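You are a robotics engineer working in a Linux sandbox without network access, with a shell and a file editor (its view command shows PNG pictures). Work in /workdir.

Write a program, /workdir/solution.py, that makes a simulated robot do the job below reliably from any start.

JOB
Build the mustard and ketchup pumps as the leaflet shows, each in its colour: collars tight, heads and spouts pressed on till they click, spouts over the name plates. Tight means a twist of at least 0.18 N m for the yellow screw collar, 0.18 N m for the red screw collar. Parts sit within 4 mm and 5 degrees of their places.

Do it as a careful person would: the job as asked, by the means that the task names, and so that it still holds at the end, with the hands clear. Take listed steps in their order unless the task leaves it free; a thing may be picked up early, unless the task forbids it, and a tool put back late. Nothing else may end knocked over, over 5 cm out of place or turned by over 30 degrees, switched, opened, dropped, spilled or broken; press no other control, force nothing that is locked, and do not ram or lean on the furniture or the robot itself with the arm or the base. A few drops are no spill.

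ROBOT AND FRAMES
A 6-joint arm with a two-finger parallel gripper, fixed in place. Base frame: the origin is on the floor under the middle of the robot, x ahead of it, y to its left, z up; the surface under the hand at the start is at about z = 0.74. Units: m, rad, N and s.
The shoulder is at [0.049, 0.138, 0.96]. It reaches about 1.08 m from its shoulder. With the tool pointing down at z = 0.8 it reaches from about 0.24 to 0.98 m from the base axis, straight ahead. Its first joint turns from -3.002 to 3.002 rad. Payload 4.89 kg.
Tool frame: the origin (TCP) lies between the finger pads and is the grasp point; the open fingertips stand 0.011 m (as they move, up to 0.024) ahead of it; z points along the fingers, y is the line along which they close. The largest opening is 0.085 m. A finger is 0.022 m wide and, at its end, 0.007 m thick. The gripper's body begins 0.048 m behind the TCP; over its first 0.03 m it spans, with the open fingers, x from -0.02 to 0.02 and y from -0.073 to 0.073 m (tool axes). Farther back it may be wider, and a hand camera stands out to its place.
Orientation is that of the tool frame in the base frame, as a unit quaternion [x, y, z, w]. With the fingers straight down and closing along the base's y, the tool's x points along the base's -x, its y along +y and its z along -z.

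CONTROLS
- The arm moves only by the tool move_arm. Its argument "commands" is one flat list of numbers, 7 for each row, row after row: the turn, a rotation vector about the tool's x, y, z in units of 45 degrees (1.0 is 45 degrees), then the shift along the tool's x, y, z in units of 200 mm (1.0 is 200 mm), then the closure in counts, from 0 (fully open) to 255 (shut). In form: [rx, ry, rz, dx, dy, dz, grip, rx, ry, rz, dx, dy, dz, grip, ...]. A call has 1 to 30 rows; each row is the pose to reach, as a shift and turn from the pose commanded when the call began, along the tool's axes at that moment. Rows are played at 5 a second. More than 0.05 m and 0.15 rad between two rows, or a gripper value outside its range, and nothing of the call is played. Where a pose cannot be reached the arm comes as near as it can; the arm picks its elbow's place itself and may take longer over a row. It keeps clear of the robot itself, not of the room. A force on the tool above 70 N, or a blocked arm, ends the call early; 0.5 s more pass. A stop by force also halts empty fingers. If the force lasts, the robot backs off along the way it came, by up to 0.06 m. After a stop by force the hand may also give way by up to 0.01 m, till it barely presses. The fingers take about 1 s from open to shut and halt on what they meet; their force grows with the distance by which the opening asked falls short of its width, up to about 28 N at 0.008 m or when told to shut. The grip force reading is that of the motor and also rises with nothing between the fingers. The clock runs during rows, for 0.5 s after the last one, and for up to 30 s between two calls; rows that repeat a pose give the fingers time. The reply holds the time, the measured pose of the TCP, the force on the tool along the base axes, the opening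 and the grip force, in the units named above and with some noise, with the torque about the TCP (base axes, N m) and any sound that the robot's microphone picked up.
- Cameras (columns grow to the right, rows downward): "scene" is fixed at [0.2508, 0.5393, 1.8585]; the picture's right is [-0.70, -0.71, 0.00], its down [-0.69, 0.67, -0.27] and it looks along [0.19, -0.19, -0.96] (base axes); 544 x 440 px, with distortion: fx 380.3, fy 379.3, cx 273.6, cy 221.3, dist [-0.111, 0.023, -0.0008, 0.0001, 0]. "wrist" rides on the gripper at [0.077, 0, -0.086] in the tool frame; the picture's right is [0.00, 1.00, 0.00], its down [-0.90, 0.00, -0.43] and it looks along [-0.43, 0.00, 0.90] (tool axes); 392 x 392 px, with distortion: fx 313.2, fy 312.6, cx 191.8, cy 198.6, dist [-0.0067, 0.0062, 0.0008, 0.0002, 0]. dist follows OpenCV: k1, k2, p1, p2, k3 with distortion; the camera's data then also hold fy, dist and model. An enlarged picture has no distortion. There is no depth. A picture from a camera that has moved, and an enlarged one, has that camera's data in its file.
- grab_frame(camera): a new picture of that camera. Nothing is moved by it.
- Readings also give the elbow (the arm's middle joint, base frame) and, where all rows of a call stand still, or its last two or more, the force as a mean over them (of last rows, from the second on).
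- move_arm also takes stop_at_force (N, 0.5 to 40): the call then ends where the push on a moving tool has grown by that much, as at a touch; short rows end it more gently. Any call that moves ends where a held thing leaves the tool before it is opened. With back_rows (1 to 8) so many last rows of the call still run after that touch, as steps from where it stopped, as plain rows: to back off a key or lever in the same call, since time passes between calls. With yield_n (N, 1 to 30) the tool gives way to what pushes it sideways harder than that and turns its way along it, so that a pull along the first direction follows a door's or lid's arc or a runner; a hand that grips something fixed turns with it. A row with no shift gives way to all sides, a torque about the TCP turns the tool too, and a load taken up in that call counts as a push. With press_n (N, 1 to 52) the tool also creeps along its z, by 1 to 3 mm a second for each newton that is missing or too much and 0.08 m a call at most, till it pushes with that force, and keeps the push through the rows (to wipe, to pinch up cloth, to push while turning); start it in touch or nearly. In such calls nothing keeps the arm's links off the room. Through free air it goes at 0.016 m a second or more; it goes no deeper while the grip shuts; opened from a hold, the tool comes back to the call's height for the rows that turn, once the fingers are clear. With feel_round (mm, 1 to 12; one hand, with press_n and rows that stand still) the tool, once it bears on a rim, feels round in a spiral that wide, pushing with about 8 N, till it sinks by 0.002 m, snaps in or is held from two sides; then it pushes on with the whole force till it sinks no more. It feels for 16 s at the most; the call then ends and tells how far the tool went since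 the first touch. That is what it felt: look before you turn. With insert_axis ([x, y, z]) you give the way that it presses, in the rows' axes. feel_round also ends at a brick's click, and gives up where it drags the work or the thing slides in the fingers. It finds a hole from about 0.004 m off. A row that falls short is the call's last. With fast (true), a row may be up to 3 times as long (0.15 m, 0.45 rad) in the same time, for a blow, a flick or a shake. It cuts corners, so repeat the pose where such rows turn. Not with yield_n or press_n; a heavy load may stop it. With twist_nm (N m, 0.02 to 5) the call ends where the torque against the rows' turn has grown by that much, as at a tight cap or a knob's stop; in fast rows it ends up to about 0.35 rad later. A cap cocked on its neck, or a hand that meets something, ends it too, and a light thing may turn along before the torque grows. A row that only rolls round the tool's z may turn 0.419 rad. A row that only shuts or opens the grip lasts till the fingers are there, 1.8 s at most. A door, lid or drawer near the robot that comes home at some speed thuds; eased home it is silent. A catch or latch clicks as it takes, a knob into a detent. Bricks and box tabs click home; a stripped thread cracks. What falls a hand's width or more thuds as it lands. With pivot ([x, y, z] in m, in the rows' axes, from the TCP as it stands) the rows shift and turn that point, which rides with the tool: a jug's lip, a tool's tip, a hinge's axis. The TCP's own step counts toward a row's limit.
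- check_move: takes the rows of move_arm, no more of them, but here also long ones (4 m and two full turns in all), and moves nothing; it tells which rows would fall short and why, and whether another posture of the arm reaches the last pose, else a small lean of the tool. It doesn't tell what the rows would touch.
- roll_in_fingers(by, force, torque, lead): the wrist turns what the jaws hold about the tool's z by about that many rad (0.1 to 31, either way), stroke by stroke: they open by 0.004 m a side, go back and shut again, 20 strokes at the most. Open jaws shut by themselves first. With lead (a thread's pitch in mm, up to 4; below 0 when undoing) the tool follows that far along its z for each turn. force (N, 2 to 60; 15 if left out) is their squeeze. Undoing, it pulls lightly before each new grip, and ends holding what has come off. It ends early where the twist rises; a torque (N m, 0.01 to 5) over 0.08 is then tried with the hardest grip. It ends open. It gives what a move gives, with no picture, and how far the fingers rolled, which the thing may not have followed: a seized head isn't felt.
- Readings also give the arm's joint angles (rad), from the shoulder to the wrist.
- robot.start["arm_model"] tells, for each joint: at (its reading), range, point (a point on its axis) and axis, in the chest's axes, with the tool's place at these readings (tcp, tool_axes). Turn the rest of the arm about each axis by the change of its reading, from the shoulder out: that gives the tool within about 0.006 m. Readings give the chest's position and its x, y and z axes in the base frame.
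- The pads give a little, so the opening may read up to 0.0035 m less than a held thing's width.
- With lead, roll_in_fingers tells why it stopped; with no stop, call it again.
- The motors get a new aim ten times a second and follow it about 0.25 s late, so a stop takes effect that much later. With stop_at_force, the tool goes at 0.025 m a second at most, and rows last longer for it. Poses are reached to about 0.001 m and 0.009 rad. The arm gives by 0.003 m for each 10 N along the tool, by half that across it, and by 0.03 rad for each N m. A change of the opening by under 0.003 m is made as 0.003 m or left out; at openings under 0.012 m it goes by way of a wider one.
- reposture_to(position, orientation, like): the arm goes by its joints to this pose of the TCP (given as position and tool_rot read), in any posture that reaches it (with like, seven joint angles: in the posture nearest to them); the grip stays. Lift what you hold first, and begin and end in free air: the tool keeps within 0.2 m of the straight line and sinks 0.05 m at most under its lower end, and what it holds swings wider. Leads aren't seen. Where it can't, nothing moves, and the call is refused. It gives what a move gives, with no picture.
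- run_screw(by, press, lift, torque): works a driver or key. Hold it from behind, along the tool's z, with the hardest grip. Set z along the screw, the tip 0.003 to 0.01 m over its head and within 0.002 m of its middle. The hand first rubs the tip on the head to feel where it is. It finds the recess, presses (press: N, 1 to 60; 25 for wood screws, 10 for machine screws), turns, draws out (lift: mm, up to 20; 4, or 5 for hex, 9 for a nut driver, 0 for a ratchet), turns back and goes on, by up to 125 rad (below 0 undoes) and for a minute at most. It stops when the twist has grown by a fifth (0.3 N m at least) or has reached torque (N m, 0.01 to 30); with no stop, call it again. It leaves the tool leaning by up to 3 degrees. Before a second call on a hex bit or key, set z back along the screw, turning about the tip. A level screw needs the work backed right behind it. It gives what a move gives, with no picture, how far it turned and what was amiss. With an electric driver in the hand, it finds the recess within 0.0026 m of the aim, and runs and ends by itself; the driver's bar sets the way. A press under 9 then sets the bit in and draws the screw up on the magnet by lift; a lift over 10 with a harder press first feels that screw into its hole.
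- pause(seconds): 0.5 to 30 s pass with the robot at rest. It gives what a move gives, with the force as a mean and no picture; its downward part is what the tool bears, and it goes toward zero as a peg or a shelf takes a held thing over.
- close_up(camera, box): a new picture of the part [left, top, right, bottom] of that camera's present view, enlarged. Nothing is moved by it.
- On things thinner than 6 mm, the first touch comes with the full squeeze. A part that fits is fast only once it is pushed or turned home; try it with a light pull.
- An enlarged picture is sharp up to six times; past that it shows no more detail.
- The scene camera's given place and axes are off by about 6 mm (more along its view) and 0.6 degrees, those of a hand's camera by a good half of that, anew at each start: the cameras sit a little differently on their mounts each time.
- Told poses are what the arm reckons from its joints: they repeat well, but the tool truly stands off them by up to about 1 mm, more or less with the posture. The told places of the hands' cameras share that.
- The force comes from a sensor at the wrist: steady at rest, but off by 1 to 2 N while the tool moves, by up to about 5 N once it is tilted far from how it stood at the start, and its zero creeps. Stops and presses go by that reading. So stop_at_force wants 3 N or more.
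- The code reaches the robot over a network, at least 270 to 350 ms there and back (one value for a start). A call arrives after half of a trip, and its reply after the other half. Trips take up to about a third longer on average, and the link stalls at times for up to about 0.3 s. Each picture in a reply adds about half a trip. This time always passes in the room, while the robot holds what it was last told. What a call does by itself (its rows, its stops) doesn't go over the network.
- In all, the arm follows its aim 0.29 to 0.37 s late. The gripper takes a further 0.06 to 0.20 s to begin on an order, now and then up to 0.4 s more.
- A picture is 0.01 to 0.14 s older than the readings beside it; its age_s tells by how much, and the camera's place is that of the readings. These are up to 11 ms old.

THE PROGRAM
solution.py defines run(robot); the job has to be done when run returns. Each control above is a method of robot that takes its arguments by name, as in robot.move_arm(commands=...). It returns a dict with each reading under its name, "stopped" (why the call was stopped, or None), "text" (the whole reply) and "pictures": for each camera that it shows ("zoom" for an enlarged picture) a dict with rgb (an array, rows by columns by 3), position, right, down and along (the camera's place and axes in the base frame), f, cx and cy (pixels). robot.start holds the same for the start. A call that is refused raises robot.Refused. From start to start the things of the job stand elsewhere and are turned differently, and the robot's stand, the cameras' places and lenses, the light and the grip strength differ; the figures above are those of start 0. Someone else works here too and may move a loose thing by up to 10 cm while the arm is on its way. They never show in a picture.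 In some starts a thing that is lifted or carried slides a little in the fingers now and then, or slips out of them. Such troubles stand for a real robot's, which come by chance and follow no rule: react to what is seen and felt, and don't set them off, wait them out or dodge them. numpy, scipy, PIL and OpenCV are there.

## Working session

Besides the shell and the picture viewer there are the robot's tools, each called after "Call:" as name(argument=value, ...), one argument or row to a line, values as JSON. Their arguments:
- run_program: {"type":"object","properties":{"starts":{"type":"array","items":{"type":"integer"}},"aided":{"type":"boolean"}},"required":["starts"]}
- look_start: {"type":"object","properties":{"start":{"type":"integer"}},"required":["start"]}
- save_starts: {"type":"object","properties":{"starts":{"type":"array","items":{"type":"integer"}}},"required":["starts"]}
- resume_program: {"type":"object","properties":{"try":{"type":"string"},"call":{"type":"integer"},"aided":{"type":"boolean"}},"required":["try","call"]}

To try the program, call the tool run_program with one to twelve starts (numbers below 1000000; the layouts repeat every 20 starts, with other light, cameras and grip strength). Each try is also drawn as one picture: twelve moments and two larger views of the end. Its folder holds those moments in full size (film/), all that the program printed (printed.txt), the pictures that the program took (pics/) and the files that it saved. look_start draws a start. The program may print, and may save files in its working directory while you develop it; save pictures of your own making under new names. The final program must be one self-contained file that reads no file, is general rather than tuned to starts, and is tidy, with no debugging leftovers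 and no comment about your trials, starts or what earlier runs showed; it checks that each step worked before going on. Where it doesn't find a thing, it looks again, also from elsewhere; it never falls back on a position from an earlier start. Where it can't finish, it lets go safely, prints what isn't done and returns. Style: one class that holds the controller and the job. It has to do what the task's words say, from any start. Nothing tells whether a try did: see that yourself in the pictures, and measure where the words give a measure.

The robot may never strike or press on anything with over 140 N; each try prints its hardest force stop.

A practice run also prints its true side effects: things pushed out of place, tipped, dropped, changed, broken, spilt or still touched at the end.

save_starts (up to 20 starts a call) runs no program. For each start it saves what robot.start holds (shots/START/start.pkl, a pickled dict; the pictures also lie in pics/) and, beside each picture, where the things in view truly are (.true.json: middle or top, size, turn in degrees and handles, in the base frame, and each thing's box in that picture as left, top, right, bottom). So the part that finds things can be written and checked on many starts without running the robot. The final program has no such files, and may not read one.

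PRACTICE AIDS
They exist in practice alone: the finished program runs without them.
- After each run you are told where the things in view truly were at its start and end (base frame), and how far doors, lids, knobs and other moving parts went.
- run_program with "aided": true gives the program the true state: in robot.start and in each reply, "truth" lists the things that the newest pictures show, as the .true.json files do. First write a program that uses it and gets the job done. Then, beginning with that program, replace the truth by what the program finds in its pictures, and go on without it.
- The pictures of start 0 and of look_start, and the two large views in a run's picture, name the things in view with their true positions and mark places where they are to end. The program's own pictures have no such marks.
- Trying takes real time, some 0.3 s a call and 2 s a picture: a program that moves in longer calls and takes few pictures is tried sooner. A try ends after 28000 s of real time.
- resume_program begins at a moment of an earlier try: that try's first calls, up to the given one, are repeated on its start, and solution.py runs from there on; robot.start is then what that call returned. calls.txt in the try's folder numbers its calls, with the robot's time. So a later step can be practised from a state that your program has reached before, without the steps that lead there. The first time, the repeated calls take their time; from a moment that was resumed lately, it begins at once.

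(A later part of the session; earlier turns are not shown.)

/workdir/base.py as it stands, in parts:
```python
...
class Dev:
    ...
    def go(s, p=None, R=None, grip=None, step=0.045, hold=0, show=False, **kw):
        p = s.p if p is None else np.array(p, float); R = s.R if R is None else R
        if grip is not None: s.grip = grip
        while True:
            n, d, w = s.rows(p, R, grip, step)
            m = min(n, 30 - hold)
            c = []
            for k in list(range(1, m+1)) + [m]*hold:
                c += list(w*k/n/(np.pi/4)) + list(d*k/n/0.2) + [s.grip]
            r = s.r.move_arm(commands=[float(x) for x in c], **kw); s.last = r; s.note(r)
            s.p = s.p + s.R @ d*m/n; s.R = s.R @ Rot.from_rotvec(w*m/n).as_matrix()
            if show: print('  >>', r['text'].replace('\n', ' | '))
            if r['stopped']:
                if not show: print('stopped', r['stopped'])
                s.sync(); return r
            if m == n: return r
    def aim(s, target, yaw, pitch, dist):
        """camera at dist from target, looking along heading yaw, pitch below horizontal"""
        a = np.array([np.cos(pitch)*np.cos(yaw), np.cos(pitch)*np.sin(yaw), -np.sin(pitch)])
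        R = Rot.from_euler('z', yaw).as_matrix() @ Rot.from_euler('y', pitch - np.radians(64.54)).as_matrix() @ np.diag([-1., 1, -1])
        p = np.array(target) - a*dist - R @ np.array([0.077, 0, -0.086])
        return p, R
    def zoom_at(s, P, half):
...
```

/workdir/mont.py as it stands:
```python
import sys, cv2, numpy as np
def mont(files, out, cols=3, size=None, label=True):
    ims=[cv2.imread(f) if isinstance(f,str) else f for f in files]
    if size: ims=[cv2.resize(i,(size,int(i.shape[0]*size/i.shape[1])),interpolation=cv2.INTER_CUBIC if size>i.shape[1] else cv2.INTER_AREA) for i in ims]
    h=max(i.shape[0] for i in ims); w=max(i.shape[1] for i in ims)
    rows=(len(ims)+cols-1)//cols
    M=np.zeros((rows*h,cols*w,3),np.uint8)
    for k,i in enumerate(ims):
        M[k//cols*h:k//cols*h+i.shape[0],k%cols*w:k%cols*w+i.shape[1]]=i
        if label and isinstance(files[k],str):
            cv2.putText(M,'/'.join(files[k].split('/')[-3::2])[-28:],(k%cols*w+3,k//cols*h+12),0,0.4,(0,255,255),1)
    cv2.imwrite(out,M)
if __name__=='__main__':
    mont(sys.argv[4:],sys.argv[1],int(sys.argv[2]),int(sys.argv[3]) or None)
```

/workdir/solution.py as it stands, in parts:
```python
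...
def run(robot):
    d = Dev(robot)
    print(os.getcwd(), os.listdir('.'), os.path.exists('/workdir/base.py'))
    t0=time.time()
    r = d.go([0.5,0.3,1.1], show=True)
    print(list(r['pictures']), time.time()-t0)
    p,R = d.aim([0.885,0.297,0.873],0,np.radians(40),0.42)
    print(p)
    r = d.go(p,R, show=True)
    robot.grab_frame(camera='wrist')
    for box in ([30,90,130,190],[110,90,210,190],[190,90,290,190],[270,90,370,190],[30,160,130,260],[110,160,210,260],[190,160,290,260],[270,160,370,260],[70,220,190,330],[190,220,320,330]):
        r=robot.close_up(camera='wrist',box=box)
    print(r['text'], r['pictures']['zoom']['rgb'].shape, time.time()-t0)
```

View /workdir/v/a.png

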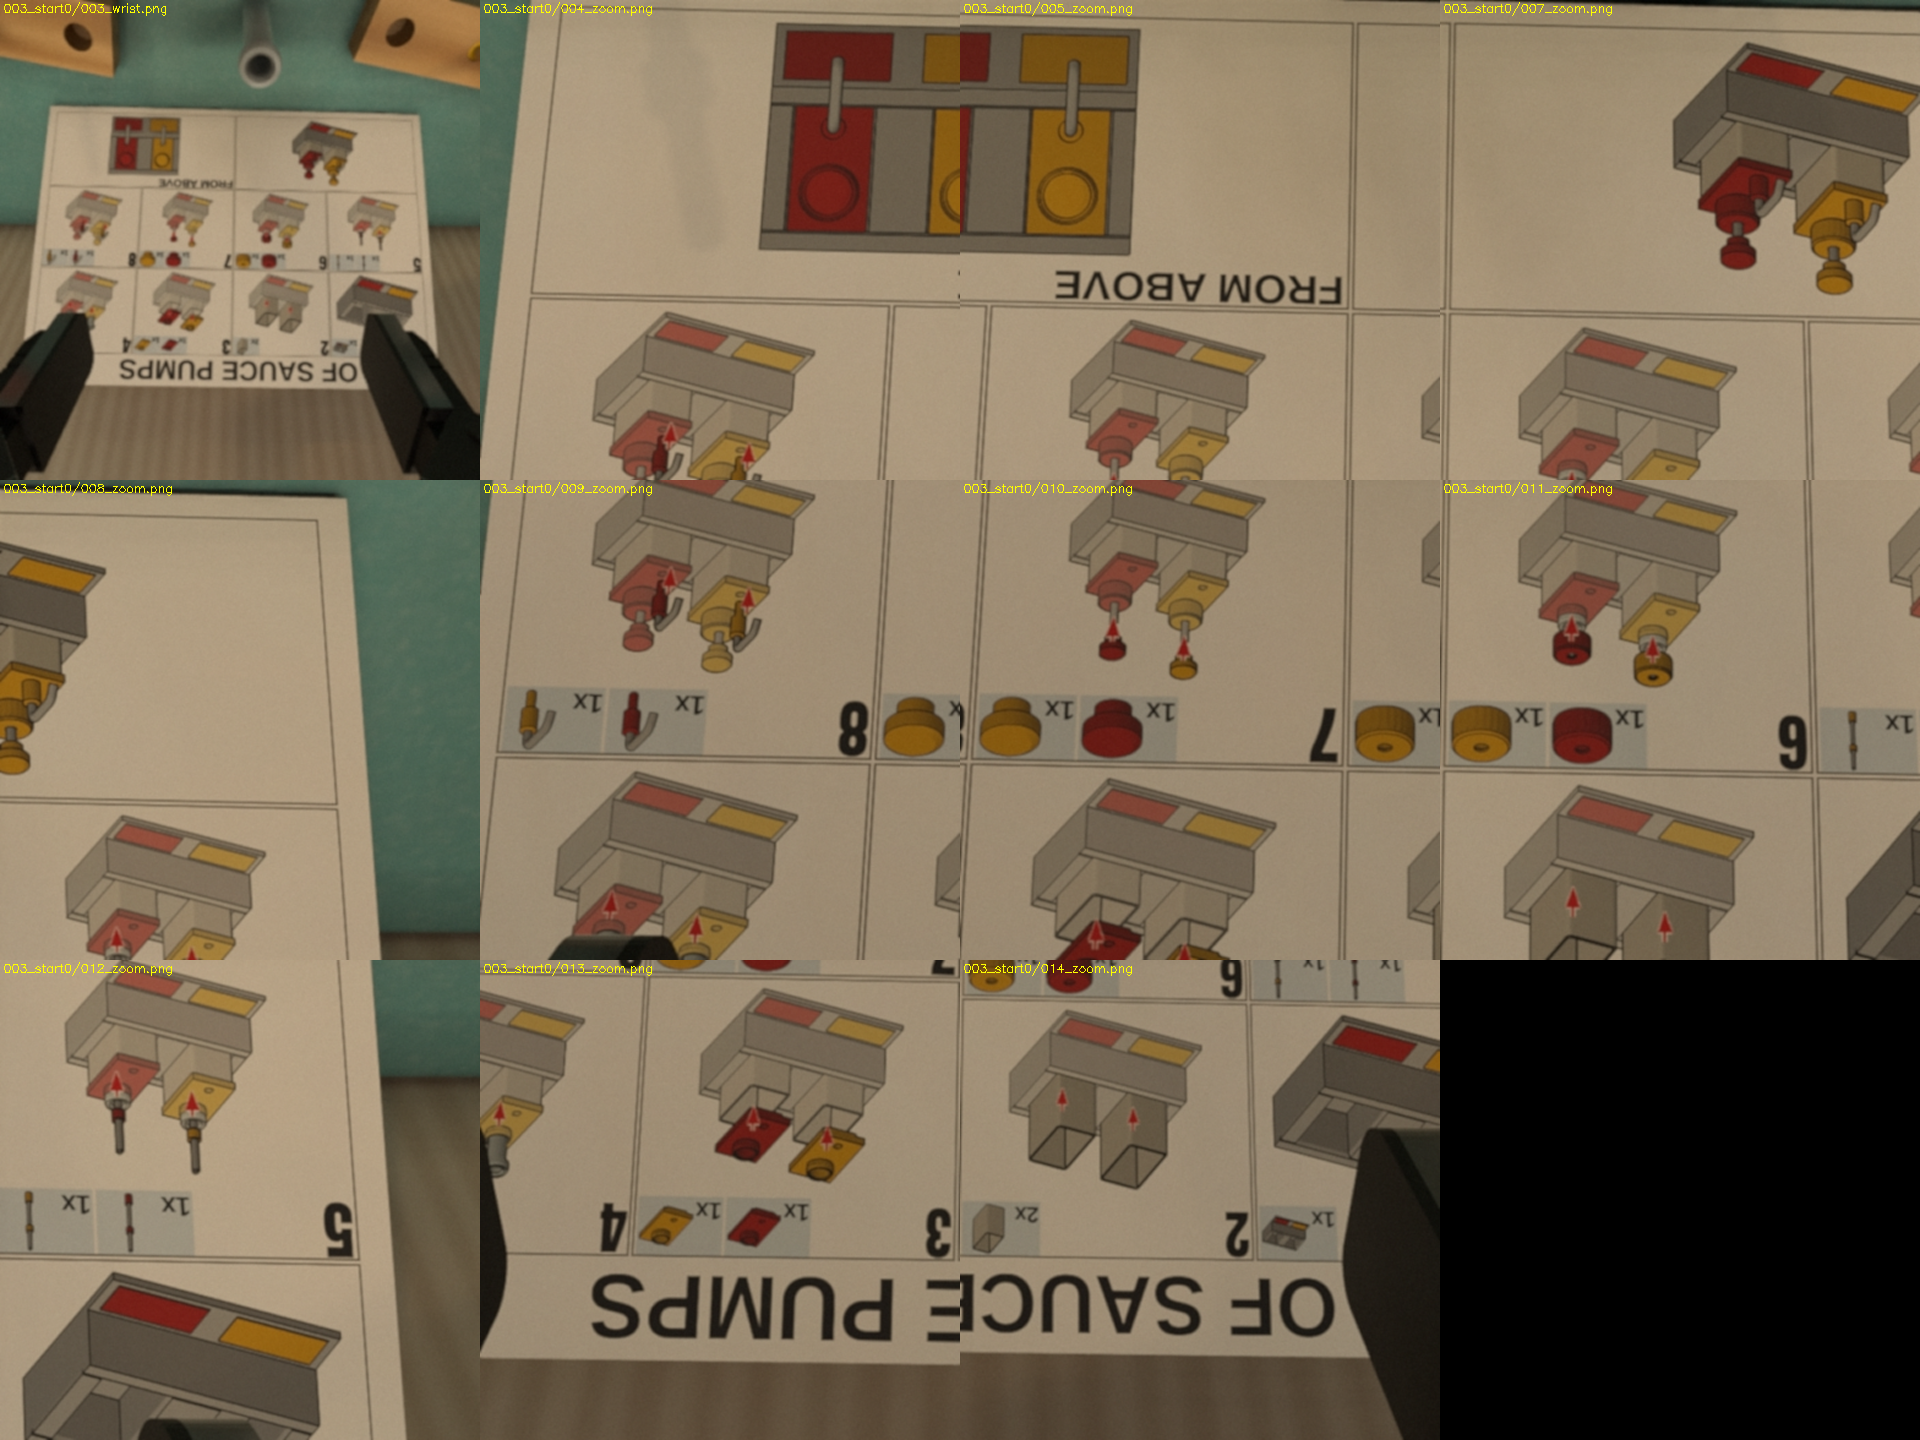

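```bash
cd /workdir; cat > ex2.py <<'EOF'
def run(robot):
    d = Dev(robot)
    def view(P, yaw, pitch, dist, half):
        p,R = d.aim(P,np.radians(yaw),np.radians(pitch),dist)
        d.go([d.p[0],d.p[1],max(d.p[2],1.0)])
        d.go([p[0],p[1],max(p[2],1.0)],R)
        r=d.go(p,R,hold=3)
        print(P,yaw,pitch,p,r['position'])
        d.zoom_at(P,half)
    view([0.372,0.731,0.755],60,90,0.22,0.065)
    view([0.372,0.731,0.755],85,18,0.25,0.065)
    view([0.395,0.526,0.80],70,15,0.27,0.07)
    view([0.395,0.526,0.859],70,90,0.2,0.025)
    view([0.709,0.701,0.752],70,90,0.2,0.03)
    view([0.709,0.701,0.752],70,25,0.22,0.03)
    view([0.627,0.567,0.753],-10,20,0.22,0.03)
    view([0.712,0.609,0.79],-100,15,0.30,0.06)
    view([0.72,0.525,0.84],-30,15,0.3,0.08)
    view([0.72,0.525,0.88],-30,15,0.22,0.03)
    view([0.712,0.609,0.79],0,90,0.25,0.06)
    view([0.585,0.481,0.835],0,90,0.25,0.06)
    view([0.541,0.315,0.80],0,90,0.3,0.12)
    view([0.59,0.29,0.80],0,90,0.22,0.07)
    view([0.49,0.29,0.80],0,90,0.22,0.07)
    view([0.541,0.315,0.78],-90,45,0.35,0.13)
EOF
cat base.py ex2.py > solution.py
```

```text
(no output)
```

Call:
run_program(
  starts=[0],
  aided=true,
)

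```text
start 0: the program ran to its end; ended at 108 s after 64 calls; force stops 0; side effects: none; picture: runs/004_start0/film.png
truly, at the start (base frame, m): pump stand middle [0.541, 0.315, 0.771], turned -178.0 degrees; sauce well middle [0.585, 0.481, 0.787], turned -82.0 degrees; yellow pump plate middle [0.372, 0.731, 0.755], turned 85.0 degrees; pump barrel middle [0.395, 0.526, 0.799], turned -110.0 degrees; yellow plunger middle [0.72, 0.525, 0.822], turned -102.0 degrees; sauce well middle [0.524, 0.16, 0.787], turned -71.0 degrees; red pump plate middle [0.457, -0.126, 0.755], turned 81.0 degrees; pump barrel middle [0.697, 0.317, 0.799], turned -55.0 degrees; red plunger middle [0.693, 0.076, 0.822], turned -101.0 degrees; yellow screw collar middle [0.709, 0.701, 0.752], turned -114.0 degrees; yellow pump head middle [0.627, 0.567, 0.753], turned 128.0 degrees; yellow spout middle [0.712, 0.609, 0.788], turned -102.0 degrees; red screw collar middle [0.517, 0.037, 0.752], turned 117.0 degrees; red spout middle [0.653, 0.003, 0.788], turned -101.0 degrees; drying block middle [0.693, 0.076, 0.757], turned -101.0 degrees; pump leaflet middle [0.895, 0.297, 0.873], turned -91.0 degrees
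truly, at the end (base frame, m): pump stand middle [0.541, 0.315, 0.771], turned -178.0 degrees; sauce well middle [0.585, 0.481, 0.787], turned -82.0 degrees; yellow pump plate middle [0.372, 0.731, 0.755], turned 85.0 degrees; pump barrel middle [0.341, 0.502, 0.754], turned -68.0 degrees; yellow plunger middle [0.72, 0.525, 0.822], turned -102.0 degrees; sauce well middle [0.524, 0.16, 0.787], turned -71.0 degrees; red pump plate middle [0.457, -0.126, 0.755], turned 81.0 degrees; pump barrel middle [0.697, 0.317, 0.799], turned -55.0 degrees; red plunger middle [0.693, 0.076, 0.822], turned -101.0 degrees; yellow screw collar middle [0.709, 0.701, 0.752], turned -114.0 degrees; yellow pump head middle [0.627, 0.567, 0.753], turned 128.0 degrees; yellow spout middle [0.712, 0.609, 0.788], turned -102.0 degrees; red screw collar middle [0.517, 0.037, 0.752], turned 117.0 degrees; red pump head middle [0.669, -0.112, 0.753], turned 57.0 degrees; red spout middle [0.653, 0.003, 0.788], turned -101.0 degrees; drying block middle [0.693, 0.076, 0.757], turned -101.0 degrees
[0.372, 0.731, 0.755] 60 90 [0.3883 0.7592 0.8643] [0.4114, 0.6913, 0.8662]
[0.372, 0.731, 0.755] 85 18 [0.3613 0.6091 0.829 ] [0.3685, 0.5464, 0.8239]
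[0.395, 0.526, 0.8] 70 15 [0.3453 0.3894 0.8727] [0.317, 0.3262, 0.9804]
[0.395, 0.526, 0.859] 70 90 [0.4061 0.5566 0.9483] [0.3942, 0.4824, 1.0644]
[0.709, 0.701, 0.752] 70 90 [0.7201 0.7316 0.8413] [0.5394, 0.542, 0.9659]
[0.709, 0.701, 0.752] 70 25 [0.6798 0.6209 0.8277] [0.4869, 0.4377, 0.9467]
[0.627, 0.567, 0.753] -10 20 [0.5369 0.5829 0.821 ] [0.341, 0.418, 0.9316]
[0.712, 0.609, 0.79] -100 15 [0.7423 0.7807 0.8704] [0.4995, 0.5407, 0.993]
[0.72, 0.525, 0.84] -30 15 [0.569  0.6122 0.9204] [0.3864, 0.3244, 1.0276]
[0.72, 0.525, 0.88] -30 15 [0.6359 0.5736 0.9397] [0.4617, 0.3077, 1.0487]
[0.712, 0.609, 0.79] 0 90 [0.7446 0.609  0.9293] [0.5533, 0.3759, 1.0454]
[0.585, 0.481, 0.835] 0 90 [0.6176 0.481  0.9743] [0.4721, 0.2122, 1.0791]
[0.541, 0.315, 0.8] 0 90 [0.5736 0.315  0.9893] [0.4824, 0.0405, 1.085]
[0.59, 0.29, 0.8] 0 90 [0.6226 0.29   0.9093] [0.5398, 0.0363, 1.0073]
[0.49, 0.29, 0.8] 0 90 [0.5226 0.29   0.9093] [0.445, 0.0047, 1.0021]
[0.541, 0.315, 0.78] -90 45 [0.541  0.4612 0.9722] [0.4059, 0.169, 1.0722]
```

```bash
cd /workdir; head -20 runs/004_start0/calls.txt; cat > ex2b.py <<'EOF'
def run(robot):
    d = Dev(robot)
    p,R = d.aim([0.372,0.731,0.755],np.radians(60),np.radians(90),0.22)
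    d.go([d.p[0],d.p[1],max(d.p[2],1.0)],show=True); print(d.p)
    d.go([p[0],p[1],max(p[2],1.0)],R,show=True); print(d.p, Rot.from_matrix(d.R).as_quat())
    d.go(hold=3,show=True); print(d.p)
    d.go(p,R,hold=3,show=True); print(d.p)
EOF
cat base.py ex2b.py > solution.py
```

```text
1 1.1 s move_arm
2 4.9 s move_arm
3 7.5 s move_arm
4 7.9 s close_up
5 10.0 s move_arm
6 13.1 s move_arm
7 15.5 s move_arm
8 15.8 s close_up
9 17.8 s move_arm
10 19.9 s move_arm
11 21.0 s move_arm
12 21.4 s close_up
13 23.1 s move_arm
14 26.1 s move_arm
15 28.1 s move_arm
16 28.4 s close_up
17 30.0 s move_arm
18 31.9 s move_arm
19 34.4 s move_arm
20 34.7 s close_up
```

Call:
run_program(
  starts=[0],
)

```text
start 0: the program ran to its end; ended at 10 s after 4 calls; force stops 0; side effects: none; picture: runs/005_start0/film.png
truly, at the start (base frame, m): pump stand middle [0.541, 0.315, 0.771], turned -178.0 degrees; sauce well middle [0.585, 0.481, 0.787], turned -82.0 degrees; yellow pump plate middle [0.372, 0.731, 0.755], turned 85.0 degrees; pump barrel middle [0.395, 0.526, 0.799], turned -110.0 degrees; yellow plunger middle [0.72, 0.525, 0.822], turned -102.0 degrees; sauce well middle [0.524, 0.16, 0.787], turned -71.0 degrees; red pump plate middle [0.457, -0.126, 0.755], turned 81.0 degrees; pump barrel middle [0.697, 0.317, 0.799], turned -55.0 degrees; red plunger middle [0.693, 0.076, 0.822], turned -101.0 degrees; yellow screw collar middle [0.709, 0.701, 0.752], turned -114.0 degrees; yellow pump head middle [0.627, 0.567, 0.753], turned 128.0 degrees; yellow spout middle [0.712, 0.609, 0.788], turned -102.0 degrees; red screw collar middle [0.517, 0.037, 0.752], turned 117.0 degrees; red spout middle [0.653, 0.003, 0.788], turned -101.0 degrees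; drying block middle [0.693, 0.076, 0.757], turned -101.0 degrees; pump leaflet middle [0.895, 0.297, 0.873], turned -91.0 degrees
truly, at the end (base frame, m): pump stand middle [0.541, 0.315, 0.771], turned -178.0 degrees; sauce well middle [0.585, 0.481, 0.787], turned -82.0 degrees; yellow pump plate middle [0.372, 0.731, 0.755], turned 85.0 degrees; pump barrel middle [0.395, 0.526, 0.799], turned -110.0 degrees; yellow plunger middle [0.72, 0.525, 0.822], turned -102.0 degrees; sauce well middle [0.524, 0.16, 0.787], turned -71.0 degrees; red pump plate middle [0.457, -0.126, 0.755], turned 81.0 degrees; pump barrel middle [0.697, 0.317, 0.799], turned -55.0 degrees; red plunger middle [0.693, 0.076, 0.822], turned -101.0 degrees; yellow screw collar middle [0.709, 0.701, 0.752], turned -114.0 degrees; yellow spout middle [0.712, 0.609, 0.788], turned -102.0 degrees; red screw collar middle [0.517, 0.037, 0.752], turned 117.0 degrees; red pump head middle [0.669, -0.112, 0.753], turned 57.0 degrees; red spout middle [0.653, 0.003, 0.788], turned -101.0 degrees; drying block middle [0.72, 0.525, 0.757], turned -102.0 degrees
  >> t: 1.1 | position: [0.5325, 0.1734, 1.0184] | tool_rot: [0.0, 1.0, 0.0, 0.0] | contact_force: [0.3, 0.2, 0.1] | mean force: [-0.01, -0.02, -0.01] | wrist_torque: [-0.03, 0.03, 0.0] | grip_width: 0.0853 | gripper_force: 0.0 | joint angles: [0.082, 0.031, 0.0, 1.862, 1.894, 1.571, 0.082] | elbow: [0.073, 0.0081, 1.3852] | joints allow a turn about the tool's z of: [2.967, -3.142] | chest position: [0.0001, 0.0001, 0.96] | chest axes: [[1.0, 0.0, 0.0], [0.0, 1.0, 0.0], [0.0, 0.0, 1.0]]
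[0.5325 0.1734 1.0183]
  >> t: 5.1 | position: [0.405, 0.6876, 1.0018] | tool_rot: [-0.435, 0.879, -0.099, -0.168] | contact_force: [0.8, 0.2, -0.1] | wrist_torque: [-0.02, 0.1, -0.01] | grip_width: 0.0853 | gripper_force: 0.0 | joint angles: [0.937, 1.178, 0.0, 0.026, 0.812, 1.592, 0.023] | elbow: [0.287, 0.321, 1.123] | out of reach, approached as far as the arm can: row 13 (row 13: joint 3 at its end (1 is at the shoulder); short by 0.03 m and 0.052 rad) | joints allow a turn about the tool's z of: [2.967, -2.967] | chest position: [0.0001, 0.0001, 0.96] | chest axes: [[1.0, 0.0, 0.0], [0.0, 1.0, 0.0], [0.0, 0.0, 1.0]]
[0.3883 0.7592 1.    ] [-0.4877  0.8447 -0.1102 -0.1908]
  >> t: 6.9 | position: [0.405, 0.6875, 1.0016] | tool_rot: [-0.435, 0.879, -0.099, -0.169] | contact_force: [0.8, 0.2, 0.1] | mean force: [0.66, 0.23, -0.12] | wrist_torque: [-0.01, 0.11, 0.0] | grip_width: 0.0853 | gripper_force: 0.1 | joint angles: [0.937, 1.178, 0.0, 0.024, 0.81, 1.592, 0.023] | elbow: [0.287, 0.321, 1.123] | joints allow a turn about the tool's z of: [2.967, -2.967] | chest position: [0.0001, 0.0001, 0.96] | chest axes: [[1.0, 0.0, 0.0], [0.0, 1.0, 0.0], [0.0, 0.0, 1.0]]
[0.3883 0.7592 1.    ]
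  >> t: 9.3 | position: [0.4118, 0.6914, 0.866] | tool_rot: [-0.435, 0.879, -0.099, -0.169] | contact_force: [-0.1, 0.2, 0.1] | mean force: [0.25, 0.53, -0.33] | wrist_torque: [0.0, -0.02, 0.04] | grip_width: 0.0853 | gripper_force: 0.0 | joint angles: [0.934, 1.08, 0.0, 0.571, 1.258, 1.593, 0.019] | elbow: [0.2779, 0.3061, 1.1599] | joints allow a turn about the tool's z of: [2.967, -2.967] | chest position: [0.0001, 0.0001, 0.96] | chest axes: [[1.0, 0.0, 0.0], [0.0, 1.0, 0.0], [0.0, 0.0, 1.0]]
[0.3883 0.7592 0.8643]
```

```bash
cd /workdir; cat > k.py <<'EOF'
import pickle,numpy as np
from scipy.spatial.transform import Rotation as Rot
np.set_printoptions(precision=4,suppress=True,linewidth=200)
for s in (0,1,7,12,18):
    m=pickle.load(open(f'shots/{s}/start.pkl','rb'))['arm_model']
    idx=[0,1,3,4,5,6]
    P=np.array(m['point'])[idx];A=np.array(m['axis'])[idx];q=np.array(m['at'])[idx];T=np.array(m['tcp']);X=np.array(m['tool_axes']).T
    for i in range(6):
        R=Rot.from_rotvec(-A[i]*q[i]).as_matrix()
        P[i+1:]=(P[i+1:]-P[i])@R.T+P[i];A[i+1:]=A[i+1:]@R.T;T=R@(T-P[i])+P[i];X=R@X
    print(s,P.ravel(),A.ravel(),T,X.ravel(),sep='\n  ')
print(m['range'])
EOF
python3 k.py
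```

```text
0
  [0.06   0.     0.     0.06   0.138  0.     0.06   0.007  0.425  0.0601 0.007  0.817  0.0601 0.134  0.817  0.1601 0.2339 0.817 ]
  [ 0.      0.      1.     -0.      1.      0.     -0.      1.     -0.      0.     -1.     -0.     -1.     -0.      0.     -0.0001  1.     -0.    ]
  [0.1601 0.376  0.8169]
  [-1.      0.     -0.0001 -0.      0.      1.      0.      1.     -0.    ]
1
  [0.06   0.     0.     0.06   0.138  0.     0.0601 0.007  0.425  0.0601 0.007  0.817  0.0601 0.134  0.817  0.1601 0.234  0.8171]
  [ 0.      0.      1.      0.0001  1.      0.      0.0001  1.     -0.     -0.0001 -1.      0.     -1.      0.0001  0.      0.0001  1.     -0.0001]
  [0.1601 0.376  0.817 ]
  [-1.     -0.      0.0001  0.0001  0.0001  1.     -0.      1.     -0.0001]
7
  [0.06   0.     0.     0.06   0.138  0.     0.06   0.007  0.425  0.06   0.007  0.817  0.0599 0.134  0.817  0.1599 0.234  0.817 ]
  [ 0.      0.      1.     -0.0001  1.      0.     -0.0001  1.     -0.      0.0001 -1.      0.     -1.     -0.0001 -0.     -0.0001  1.     -0.    ]
  [0.1599 0.3761 0.817 ]
  [-1.      0.     -0.0001 -0.      0.      1.      0.      1.     -0.    ]
12
  [0.06   0.     0.     0.06   0.138  0.     0.0601 0.007  0.425  0.06   0.007  0.8169 0.06   0.134  0.8169 0.16   0.234  0.817 ]
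  [ 0.      0.      1.      0.0001  1.0001  0.      0.0001  1.0001 -0.     -0.0001 -1.0001 -0.     -1.0001  0.0001 -0.0001  0.0001  1.      0.0001]
  [0.1601 0.376  0.817 ]
  [-1.     -0.      0.0001  0.0001 -0.0001  1.     -0.      1.      0.0001]
18
  [0.06   0.     0.     0.06   0.138  0.     0.06   0.007  0.425  0.0599 0.007  0.8169 0.0599 0.134  0.8169 0.1599 0.234  0.8169]
  [ 0.      0.      1.      0.0001  1.      0.      0.0001  1.      0.     -0.0001 -1.      0.     -1.      0.0001  0.0001  0.0001  1.     -0.    ]
  [0.16   0.3761 0.817 ]
  [-1.      0.      0.0001  0.0001  0.      1.      0.      1.     -0.    ]
[[-2.96706, 2.96706], [-1.65806, 1.95477], [0.0, 0.0], [0.03491, 2.86234], [-1.15192, 4.76475], [-2.96706, 2.96706], [-3.05433, 3.05433]]
```

```bash
cd /workdir; cat >> base.py <<'EOF'
R0 = np.array([[-1.,0,0],[0,0,1],[0,1,0]])
def rx(a): c,s=np.cos(a),np.sin(a); return np.array([[1,0,0],[0,c,-s],[0,s,c]])
def ry(a): c,s=np.cos(a),np.sin(a); return np.array([[c,0,s],[0,1,0],[-s,0,c]])
def rz(a): c,s=np.cos(a),np.sin(a); return np.array([[c,-s,0],[s,c,0],[0,0,1]])
def ik(p, R):
    W = np.array(p) - 0.242*R[:,2] - [0.06,0,0.96]
    r = np.hypot(W[0],W[1])
    if r < 0.14: return None
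    q1 = np.arctan2(W[1],W[0]) - np.arcsin(0.134/r)
    W = rz(-q1) @ W; R1 = rz(-q1) @ R; z = R1[:,2]
    q5 = np.arccos(z[1]); ph = np.arctan2(-z[0], -z[2])
    x, h = W[0]-0.1*np.cos(ph), W[2]+0.1*np.sin(ph)
    c = (x*x+h*h-0.425**2-0.392**2)/(2*0.425*0.392)
    if c > np.cos(0.1) or c < np.cos(2.8): return None
    q3 = np.arccos(c); q2 = np.arctan2(x,h) - np.arctan2(0.392*np.sin(q3), 0.425+0.392*c)
    M = rx(q5) @ ry(-ph) @ R1 @ R0.T
    return np.array([q1,q2,q3,q2+q3-ph,q5,np.arctan2(M[0,2],M[0,0])])
EOF
python3 - <<'EOF'
import re
s=open('/workdir/base.py').read()
s=s.replace("            if r['stopped']:\n","            if 'out of reach' in r['text']: raise RuntimeError(r['text'])\n            if r['stopped']:\n")
open('/workdir/base.py','w').write(s)
exec(s)
print(ik([0.6692, 0.2972, 1.0968],Rot.from_quat([0.0, 0.977, -0.002, 0.211]).as_matrix()))
print(ik([0.4118, 0.6914, 0.866],Rot.from_quat([-0.435, 0.879, -0.099, -0.169]).as_matrix()))
EOF
cat > ex2.py <<'EOF'
def run(robot):
    d = Dev(robot)
    def view(P, yaw, pitch, dist, half):
        p,R = d.aim(P,np.radians(yaw),np.radians(pitch),dist)
        if ik(p,R) is None or ik([p[0],p[1],max(p[2],1.0)],R) is None: print('skip',P,yaw,pitch); return
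        d.go([d.p[0],d.p[1],max(d.p[2],1.0)])
        d.go([p[0],p[1],max(p[2],1.0)],R)
        r=d.go(p,R,hold=3)
        d.zoom_at(P,half)
    T=lambda n,i=0: np.array(sorted(d.truth[n],key=lambda t:t['centre'][1])[i]['centre'])
    pl=T('yellow pump plate'); 
    view(pl,-15,90,0.22,0.06)
    view(pl,75,15,0.25,0.06)
    view(pl,-15,15,0.25,0.04)
    view(T('red screw collar'),-15,90,0.2,0.03)
    view(T('red screw collar'),-60,20,0.22,0.03)
    view(T('yellow pump head'),20,15,0.22,0.03)
    view(T('pump barrel',1),45,15,0.28,0.07)
    view(T('pump barrel',0)+[0,0,0.06],0,65,0.2,0.025)
    view(T('red spout'),-86,10,0.28,0.06)
    view(T('red spout'),0,65,0.22,0.06)
    view(T('red plunger')+[0,0,0.015],0,15,0.3,0.075)
    view(T('red plunger')+[0,0,0.05],0,15,0.22,0.035)
    view(T('sauce well',1)+[0,0,0.045],0,80,0.22,0.06)
    view(T('pump stand'),0,80,0.33,0.12)
    view(T('pump stand'),0,40,0.33,0.12)
    view(T('pump stand'),80,45,0.33,0.12)
EOF
cat base.py ex2.py > solution.py
```

```text
[0.3005 0.2438 1.5713 2.2225 1.697  0.2744]
[0.9333 1.0798 0.5742 1.2603 1.5923 0.0185]
```

Call:
run_program(
  starts=[4],
  aided=true,
)

```text
start 4: the program crashed; ended at 19 s after 10 calls; force stops 0; side effects: none; picture: runs/006_start4/film.png
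truly, at the start (base frame, m): pump stand middle [0.646, 0.129, 0.771], turned -90.0 degrees; sauce well middle [0.621, 0.357, 0.787], turned -125.0 degrees; yellow pump plate middle [0.459, 0.197, 0.755], turned 75.0 degrees; pump barrel middle [0.796, 0.573, 0.799], turned -110.0 degrees; yellow plunger middle [0.747, 0.4, 0.822], turned -93.0 degrees; sauce well middle [0.638, -0.179, 0.787], turned 9.0 degrees; red pump plate middle [0.454, 0.102, 0.755], turned 82.0 degrees; pump barrel middle [0.778, 0.065, 0.799], turned 144.0 degrees; red plunger middle [0.778, -0.11, 0.822], turned -86.0 degrees; yellow screw collar middle [0.696, 0.623, 0.752], turned 122.0 degrees; yellow pump head middle [0.391, 0.341, 0.753], turned -95.0 degrees; yellow spout middle [0.726, 0.481, 0.788], turned -93.0 degrees; red screw collar middle [0.469, 0.0, 0.752], turned -38.0 degrees; red pump head middle [0.429, -0.072, 0.753], turned -80.0 degrees; red spout middle [0.759, -0.192, 0.788], turned -86.0 degrees; drying block middle [0.778, -0.11, 0.757], turned -86.0 degrees
truly, at the end (base frame, m): pump stand middle [0.646, 0.129, 0.771], turned -90.0 degrees; sauce well middle [0.621, 0.357, 0.787], turned -125.0 degrees; yellow pump plate middle [0.459, 0.197, 0.755], turned 75.0 degrees; pump barrel middle [0.796, 0.573, 0.799], turned -110.0 degrees; yellow plunger middle [0.747, 0.4, 0.822], turned -93.0 degrees; sauce well middle [0.638, -0.179, 0.787], turned 9.0 degrees; red pump plate middle [0.454, 0.102, 0.755], turned 82.0 degrees; pump barrel middle [0.778, 0.065, 0.799], turned 144.0 degrees; red plunger middle [0.778, -0.11, 0.822], turned -86.0 degrees; yellow screw collar middle [0.696, 0.623, 0.752], turned 122.0 degrees; yellow pump head middle [0.391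, 0.341, 0.753], turned -95.0 degrees; yellow spout middle [0.726, 0.481, 0.788], turned -93.0 degrees; red screw collar middle [0.469, 0.0, 0.752], turned -38.0 degrees; red pump head middle [0.429, -0.072, 0.753], turned -80.0 degrees; red spout middle [0.759, -0.192, 0.788], turned -86.0 degrees
Traceback (most recent call last):
  File "solution.py", line 83, in run
    view(pl,-15,15,0.25,0.04)
    ~~~~^^^^^^^^^^^^^^^^^^^^^
  File "solution.py", line 76, in view
    d.go([p[0],p[1],max(p[2],1.0)],R)
    ~~~~^^^^^^^^^^^^^^^^^^^^^^^^^^^^^
  File "solution.py", line 34, in go
    if 'out of reach' in r['text']: raise RuntimeError(r['text'])
                                    ^^^^^^^^^^^^^^^^^^^^^^^^^^^^^
RuntimeError: t: 18.8
position: [0.3852, 0.1467, 1.0001]
tool_rot: [-0.26, 0.869, 0.12, 0.404]
contact_force: [0.2, -0.2, -0.3]
wrist_torque: [0.0, 0.0, 0.04]
grip_width: 0.0851
gripper_force: 0.0
joint angles: [-0.602, -1.023, 0.0, 2.763, 2.161, 0.785, -1.007]
elbow: [-0.235, 0.211, 1.1819]
out of reach, approached as far as the arm can: row 6 (row 6: the arm would meet the robot's body; short by 0.006 m and 0.052 rad)
joints allow a turn about the tool's z of: [4.014, -1.92]
chest position: [0.0, 0.0002, 0.96]
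chest axes: [[1.0, 0.0001, 0.0], [-0.0001, 1.0, 0.0], [0.0, 0.0, 1.0]]
```

```bash
cd /workdir; sed -i 's/c < np.cos(2.8)/c < np.cos(2.6)/' base.py; sed -i 's/view(pl,-15,15,0.25,0.04)/view(pl,0,25,0.2,0.04)/; s/view(T(.yellow pump head.),20,15,0.22,0.03)/view(T("yellow pump head"),100,15,0.22,0.03)/' ex2.py; cat base.py ex2.py > solution.py
```

```text
(no output)
```

Call:
run_program(
  starts=[4],
  aided=true,
)

```text
start 4: the program ran to its end; ended at 109 s after 60 calls; force stops 0; side effects: none; picture: runs/007_start4/film.png
truly, at the start (base frame, m): pump stand middle [0.646, 0.129, 0.771], turned -90.0 degrees; sauce well middle [0.621, 0.357, 0.787], turned -125.0 degrees; yellow pump plate middle [0.459, 0.197, 0.755], turned 75.0 degrees; pump barrel middle [0.796, 0.573, 0.799], turned -110.0 degrees; yellow plunger middle [0.747, 0.4, 0.822], turned -93.0 degrees; sauce well middle [0.638, -0.179, 0.787], turned 9.0 degrees; red pump plate middle [0.454, 0.102, 0.755], turned 82.0 degrees; pump barrel middle [0.778, 0.065, 0.799], turned 144.0 degrees; red plunger middle [0.778, -0.11, 0.822], turned -86.0 degrees; yellow screw collar middle [0.696, 0.623, 0.752], turned 122.0 degrees; yellow pump head middle [0.391, 0.341, 0.753], turned -95.0 degrees; yellow spout middle [0.726, 0.481, 0.788], turned -93.0 degrees; red screw collar middle [0.469, 0.0, 0.752], turned -38.0 degrees; red pump head middle [0.429, -0.072, 0.753], turned -80.0 degrees; red spout middle [0.759, -0.192, 0.788], turned -86.0 degrees; drying block middle [0.778, -0.11, 0.757], turned -86.0 degrees
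truly, at the end (base frame, m): pump stand middle [0.646, 0.129, 0.771], turned -90.0 degrees; sauce well middle [0.621, 0.357, 0.787], turned -125.0 degrees; yellow pump plate middle [0.459, 0.197, 0.755], turned 75.0 degrees; pump barrel middle [0.796, 0.573, 0.799], turned -110.0 degrees; yellow plunger middle [0.747, 0.4, 0.822], turned -93.0 degrees; sauce well middle [0.638, -0.179, 0.787], turned 9.0 degrees; red pump plate middle [0.454, 0.102, 0.755], turned 82.0 degrees; pump barrel middle [0.778, 0.065, 0.799], turned 144.0 degrees; yellow screw collar middle [0.696, 0.623, 0.752], turned 122.0 degrees; yellow pump head middle [0.391, 0.341, 0.753], turned -95.0 degrees; yellow spout middle [0.726, 0.481, 0.788], turned -93.0 degrees; red screw collar middle [0.469, 0.0, 0.752], turned -38.0 degrees; red pump head middle [0.429, -0.072, 0.753], turned -80.0 degrees; drying block middle [0.778, -0.11, 0.757], turned -86.0 degrees; pump leaflet middle [0.934, 0.154, 0.873], turned -90.0 degrees
skip [0.459 0.197 0.755] 0 25
```

```bash
cd /workdir; ls runs/007_start4/pics/*zoom.png | tr '\n' ' '; python3 mont.py v/a.png 4 460 runs/007_start4/pics/*_zoom.png
```

```text
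runs/007_start4/pics/005_zoom.png runs/007_start4/pics/010_zoom.png runs/007_start4/pics/015_zoom.png runs/007_start4/pics/020_zoom.png runs/007_start4/pics/026_zoom.png runs/007_start4/pics/031_zoom.png runs/007_start4/pics/036_zoom.png runs/007_start4/pics/041_zoom.png runs/007_start4/pics/046_zoom.png runs/007_start4/pics/051_zoom.png runs/007_start4/pics/056_zoom.png runs/007_start4/pics/061_zoom.png runs/007_start4/pics/066_zoom.png runs/007_start4/pics/071_zoom.png runs/007_start4/pics/076_zoom.png 
```

View /workdir/v/a.png

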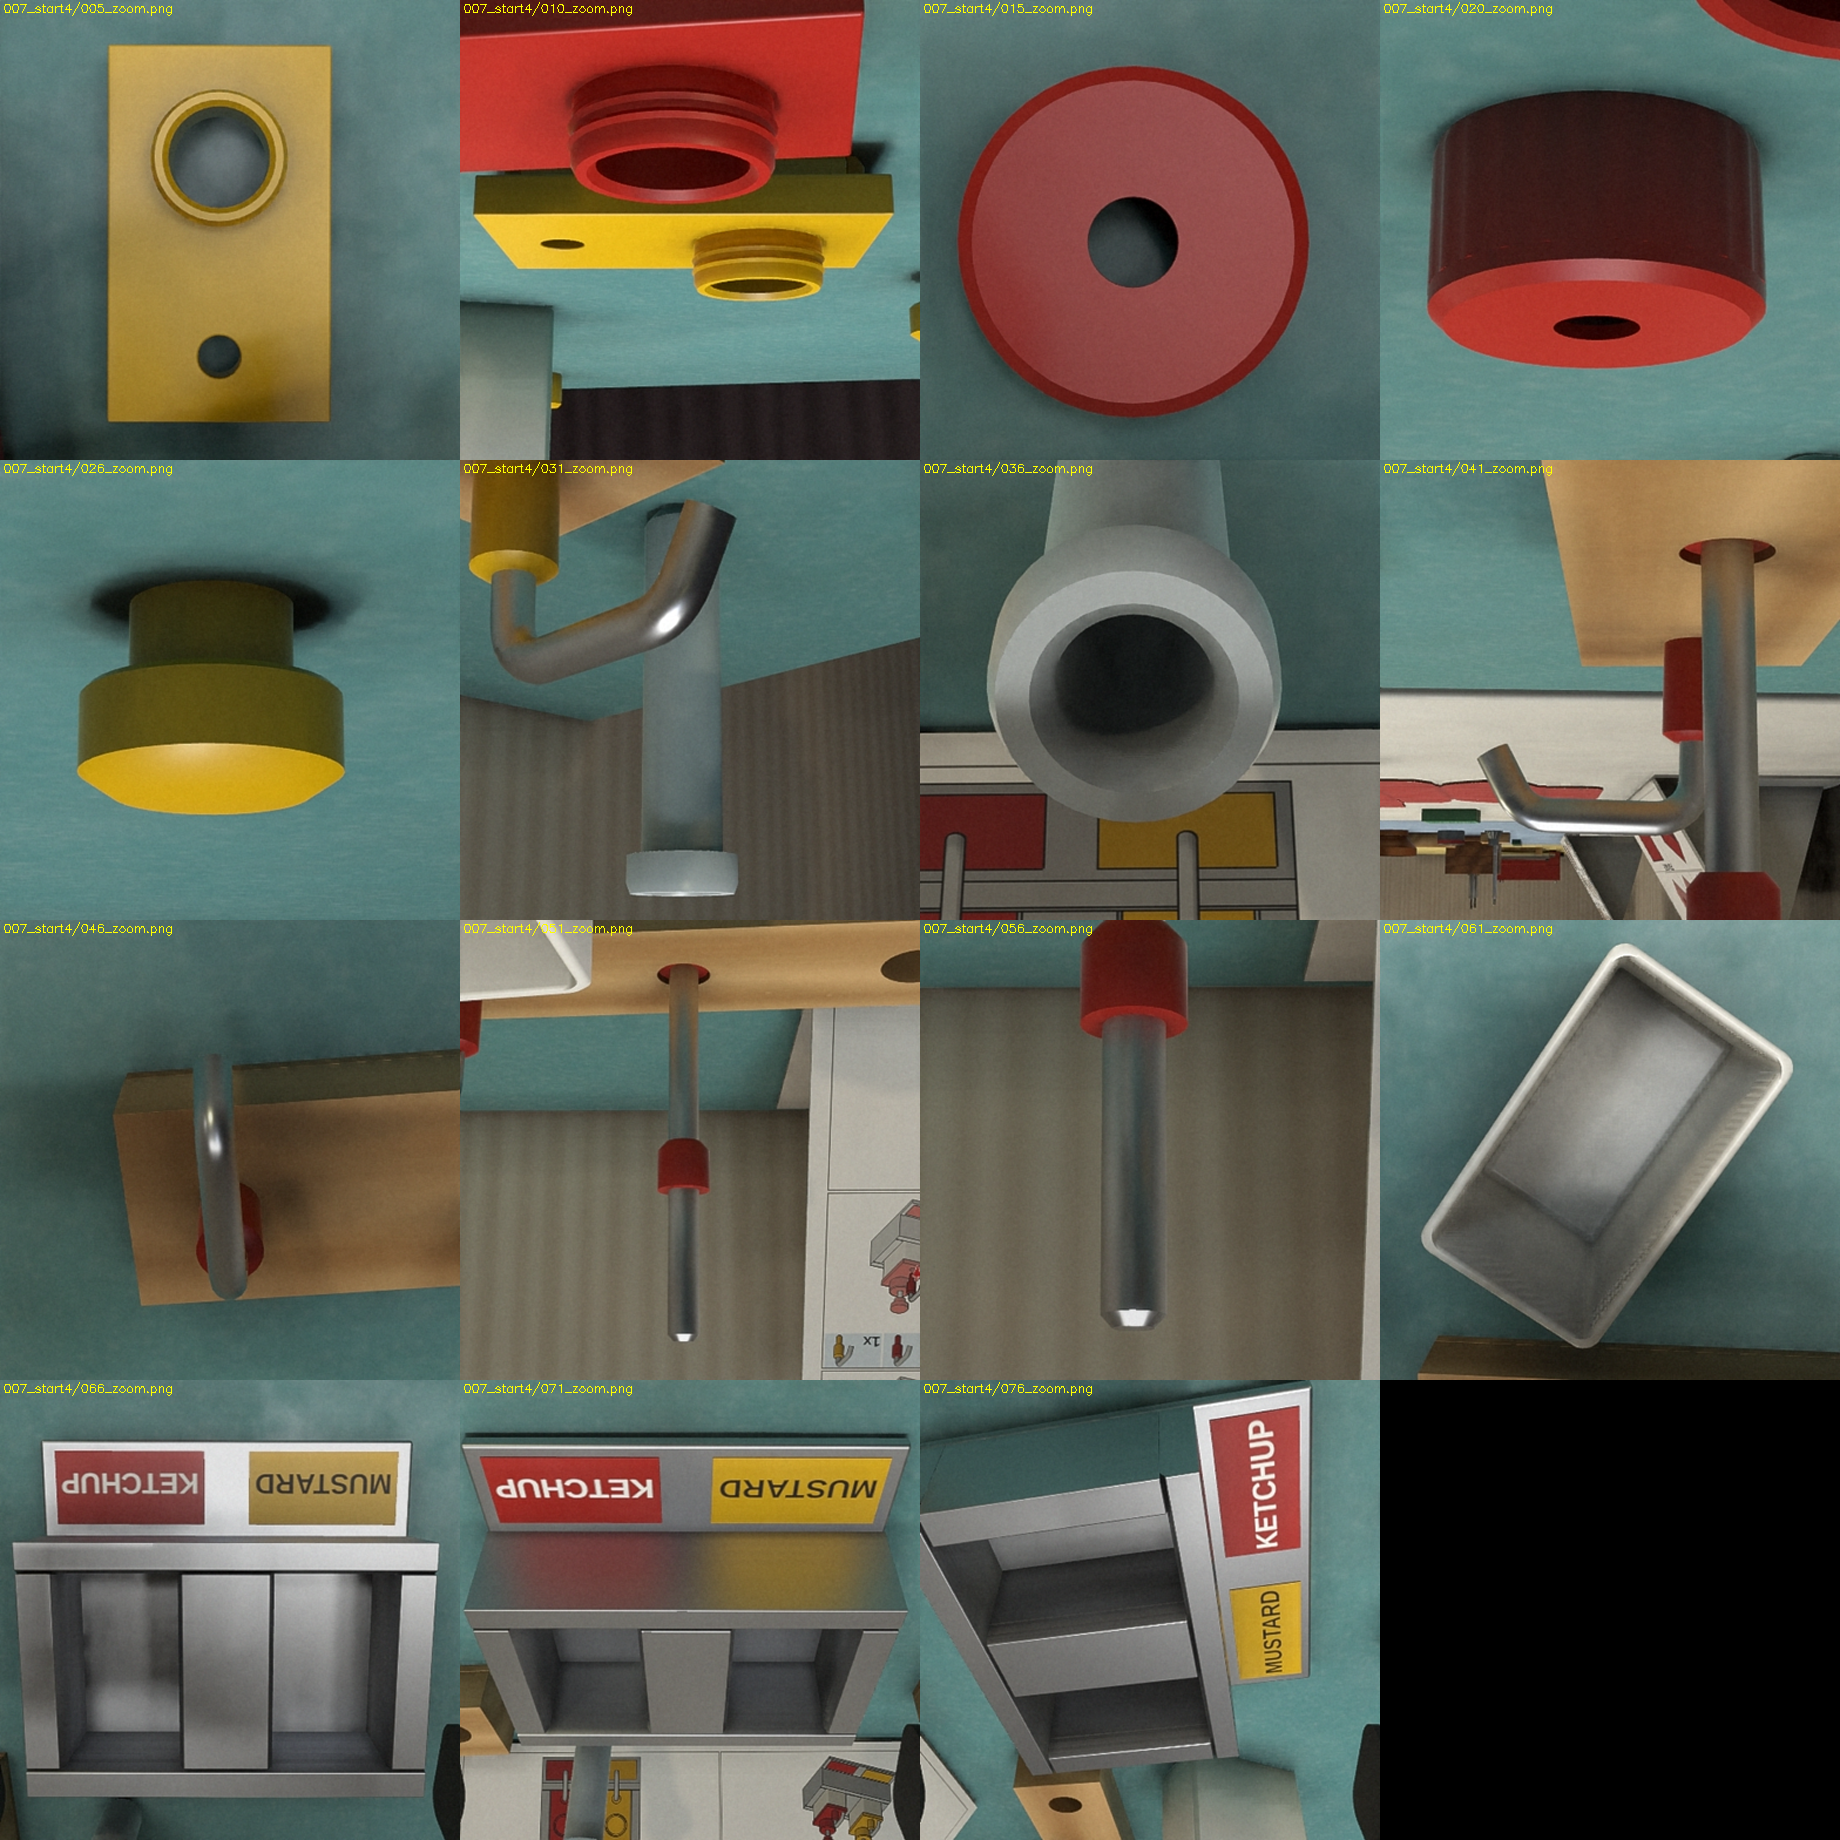

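```bash
cd /workdir; cat > tools.py <<'EOF'
import numpy as np, cv2, json
from scipy.spatial.transform import Rotation as Rot
np.set_printoptions(precision=4,suppress=True,linewidth=200)
def load(path):
    d=json.load(open(path.replace('.png','.json'))); d['rgb']=cv2.imread(path)[:,:,::-1].copy(); return d
def proj(d,P):
    A=np.array([d['right'],d['down'],d['along']]); q=(P-np.array(d['position']))@A.T
    x,y=q[...,0]/q[...,2],q[...,1]/q[...,2]
    if 'dist' in d:
        k1,k2,p1,p2,k3=d['dist']; r=x*x+y*y; s=1+k1*r+k2*r*r+k3*r**3
        x,y=x*s+2*p1*x*y+p2*(r+2*x*x), y*s+p1*(r+2*y*y)+2*p2*x*y
    return np.stack([d['cx']+d['f']*x,d['cy']+d.get('fy',d['f'])*y],-1)
def rect(d,o,ex,ey,xr,yr,ppm,grid=10):
    xs=np.arange(xr[0]*ppm,xr[1]*ppm)/ppm; ys=np.arange(yr[1]*ppm,yr[0]*ppm,-1)/ppm
    X,Y=np.meshgrid(xs,ys); P=np.array(o)+(X[...,None]*np.array(ex)+Y[...,None]*np.array(ey))/1000
    uv=proj(d,P).astype(np.float32)
    im=cv2.remap(np.ascontiguousarray(d['rgb'][:,:,::-1]),uv[...,0],uv[...,1],cv2.INTER_CUBIC)
    ov=im.copy()
    for x in range(int(np.ceil(xr[0]/grid)*grid),xr[1],grid):
        u=int(round((x-xr[0])*ppm)); cv2.line(ov,(u,0),(u,im.shape[0]),(255,255,0),1); cv2.putText(im,str(x),(u+1,10),0,0.33,(255,255,255),1)
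    for y in range(int(np.ceil(yr[0]/grid)*grid),yr[1],grid):
        v=int(round((yr[1]-y)*ppm)); cv2.line(ov,(0,v),(im.shape[1],v),(255,255,0),1); cv2.putText(im,str(y),(0,v-1),0,0.33,(255,255,255),1)
    return cv2.addWeighted(im,0.8,ov,0.2,0)
def top(d,c,yaw,xr,yr,ppm,grid=10):
    a=np.radians(yaw); return rect(d,c,[np.cos(a),np.sin(a),0],[-np.sin(a),np.cos(a),0],xr,yr,ppm,grid)
def side(d,c,xr,yr,ppm,grid=10):
    v=np.array(c)-d['position']; v[2]=0; v/=np.linalg.norm(v); return rect(d,c,[v[1],-v[0],0],[0,0,1],xr,yr,ppm,grid)
EOF
python3 - <<'EOF'
from tools import *
from mont import mont
L=lambda n: load(f'runs/007_start4/pics/{n:03d}_zoom.png')
a=top(L(66),[0.646,0.129,0.802],-90,(-115,115),(-95,100),4)
b=top(L(66),[0.646,0.129,0.744],-90,(-115,115),(-95,100),4)
mont([a,b],'v/a.png',2)
EOF
```

```text
(no output)
```

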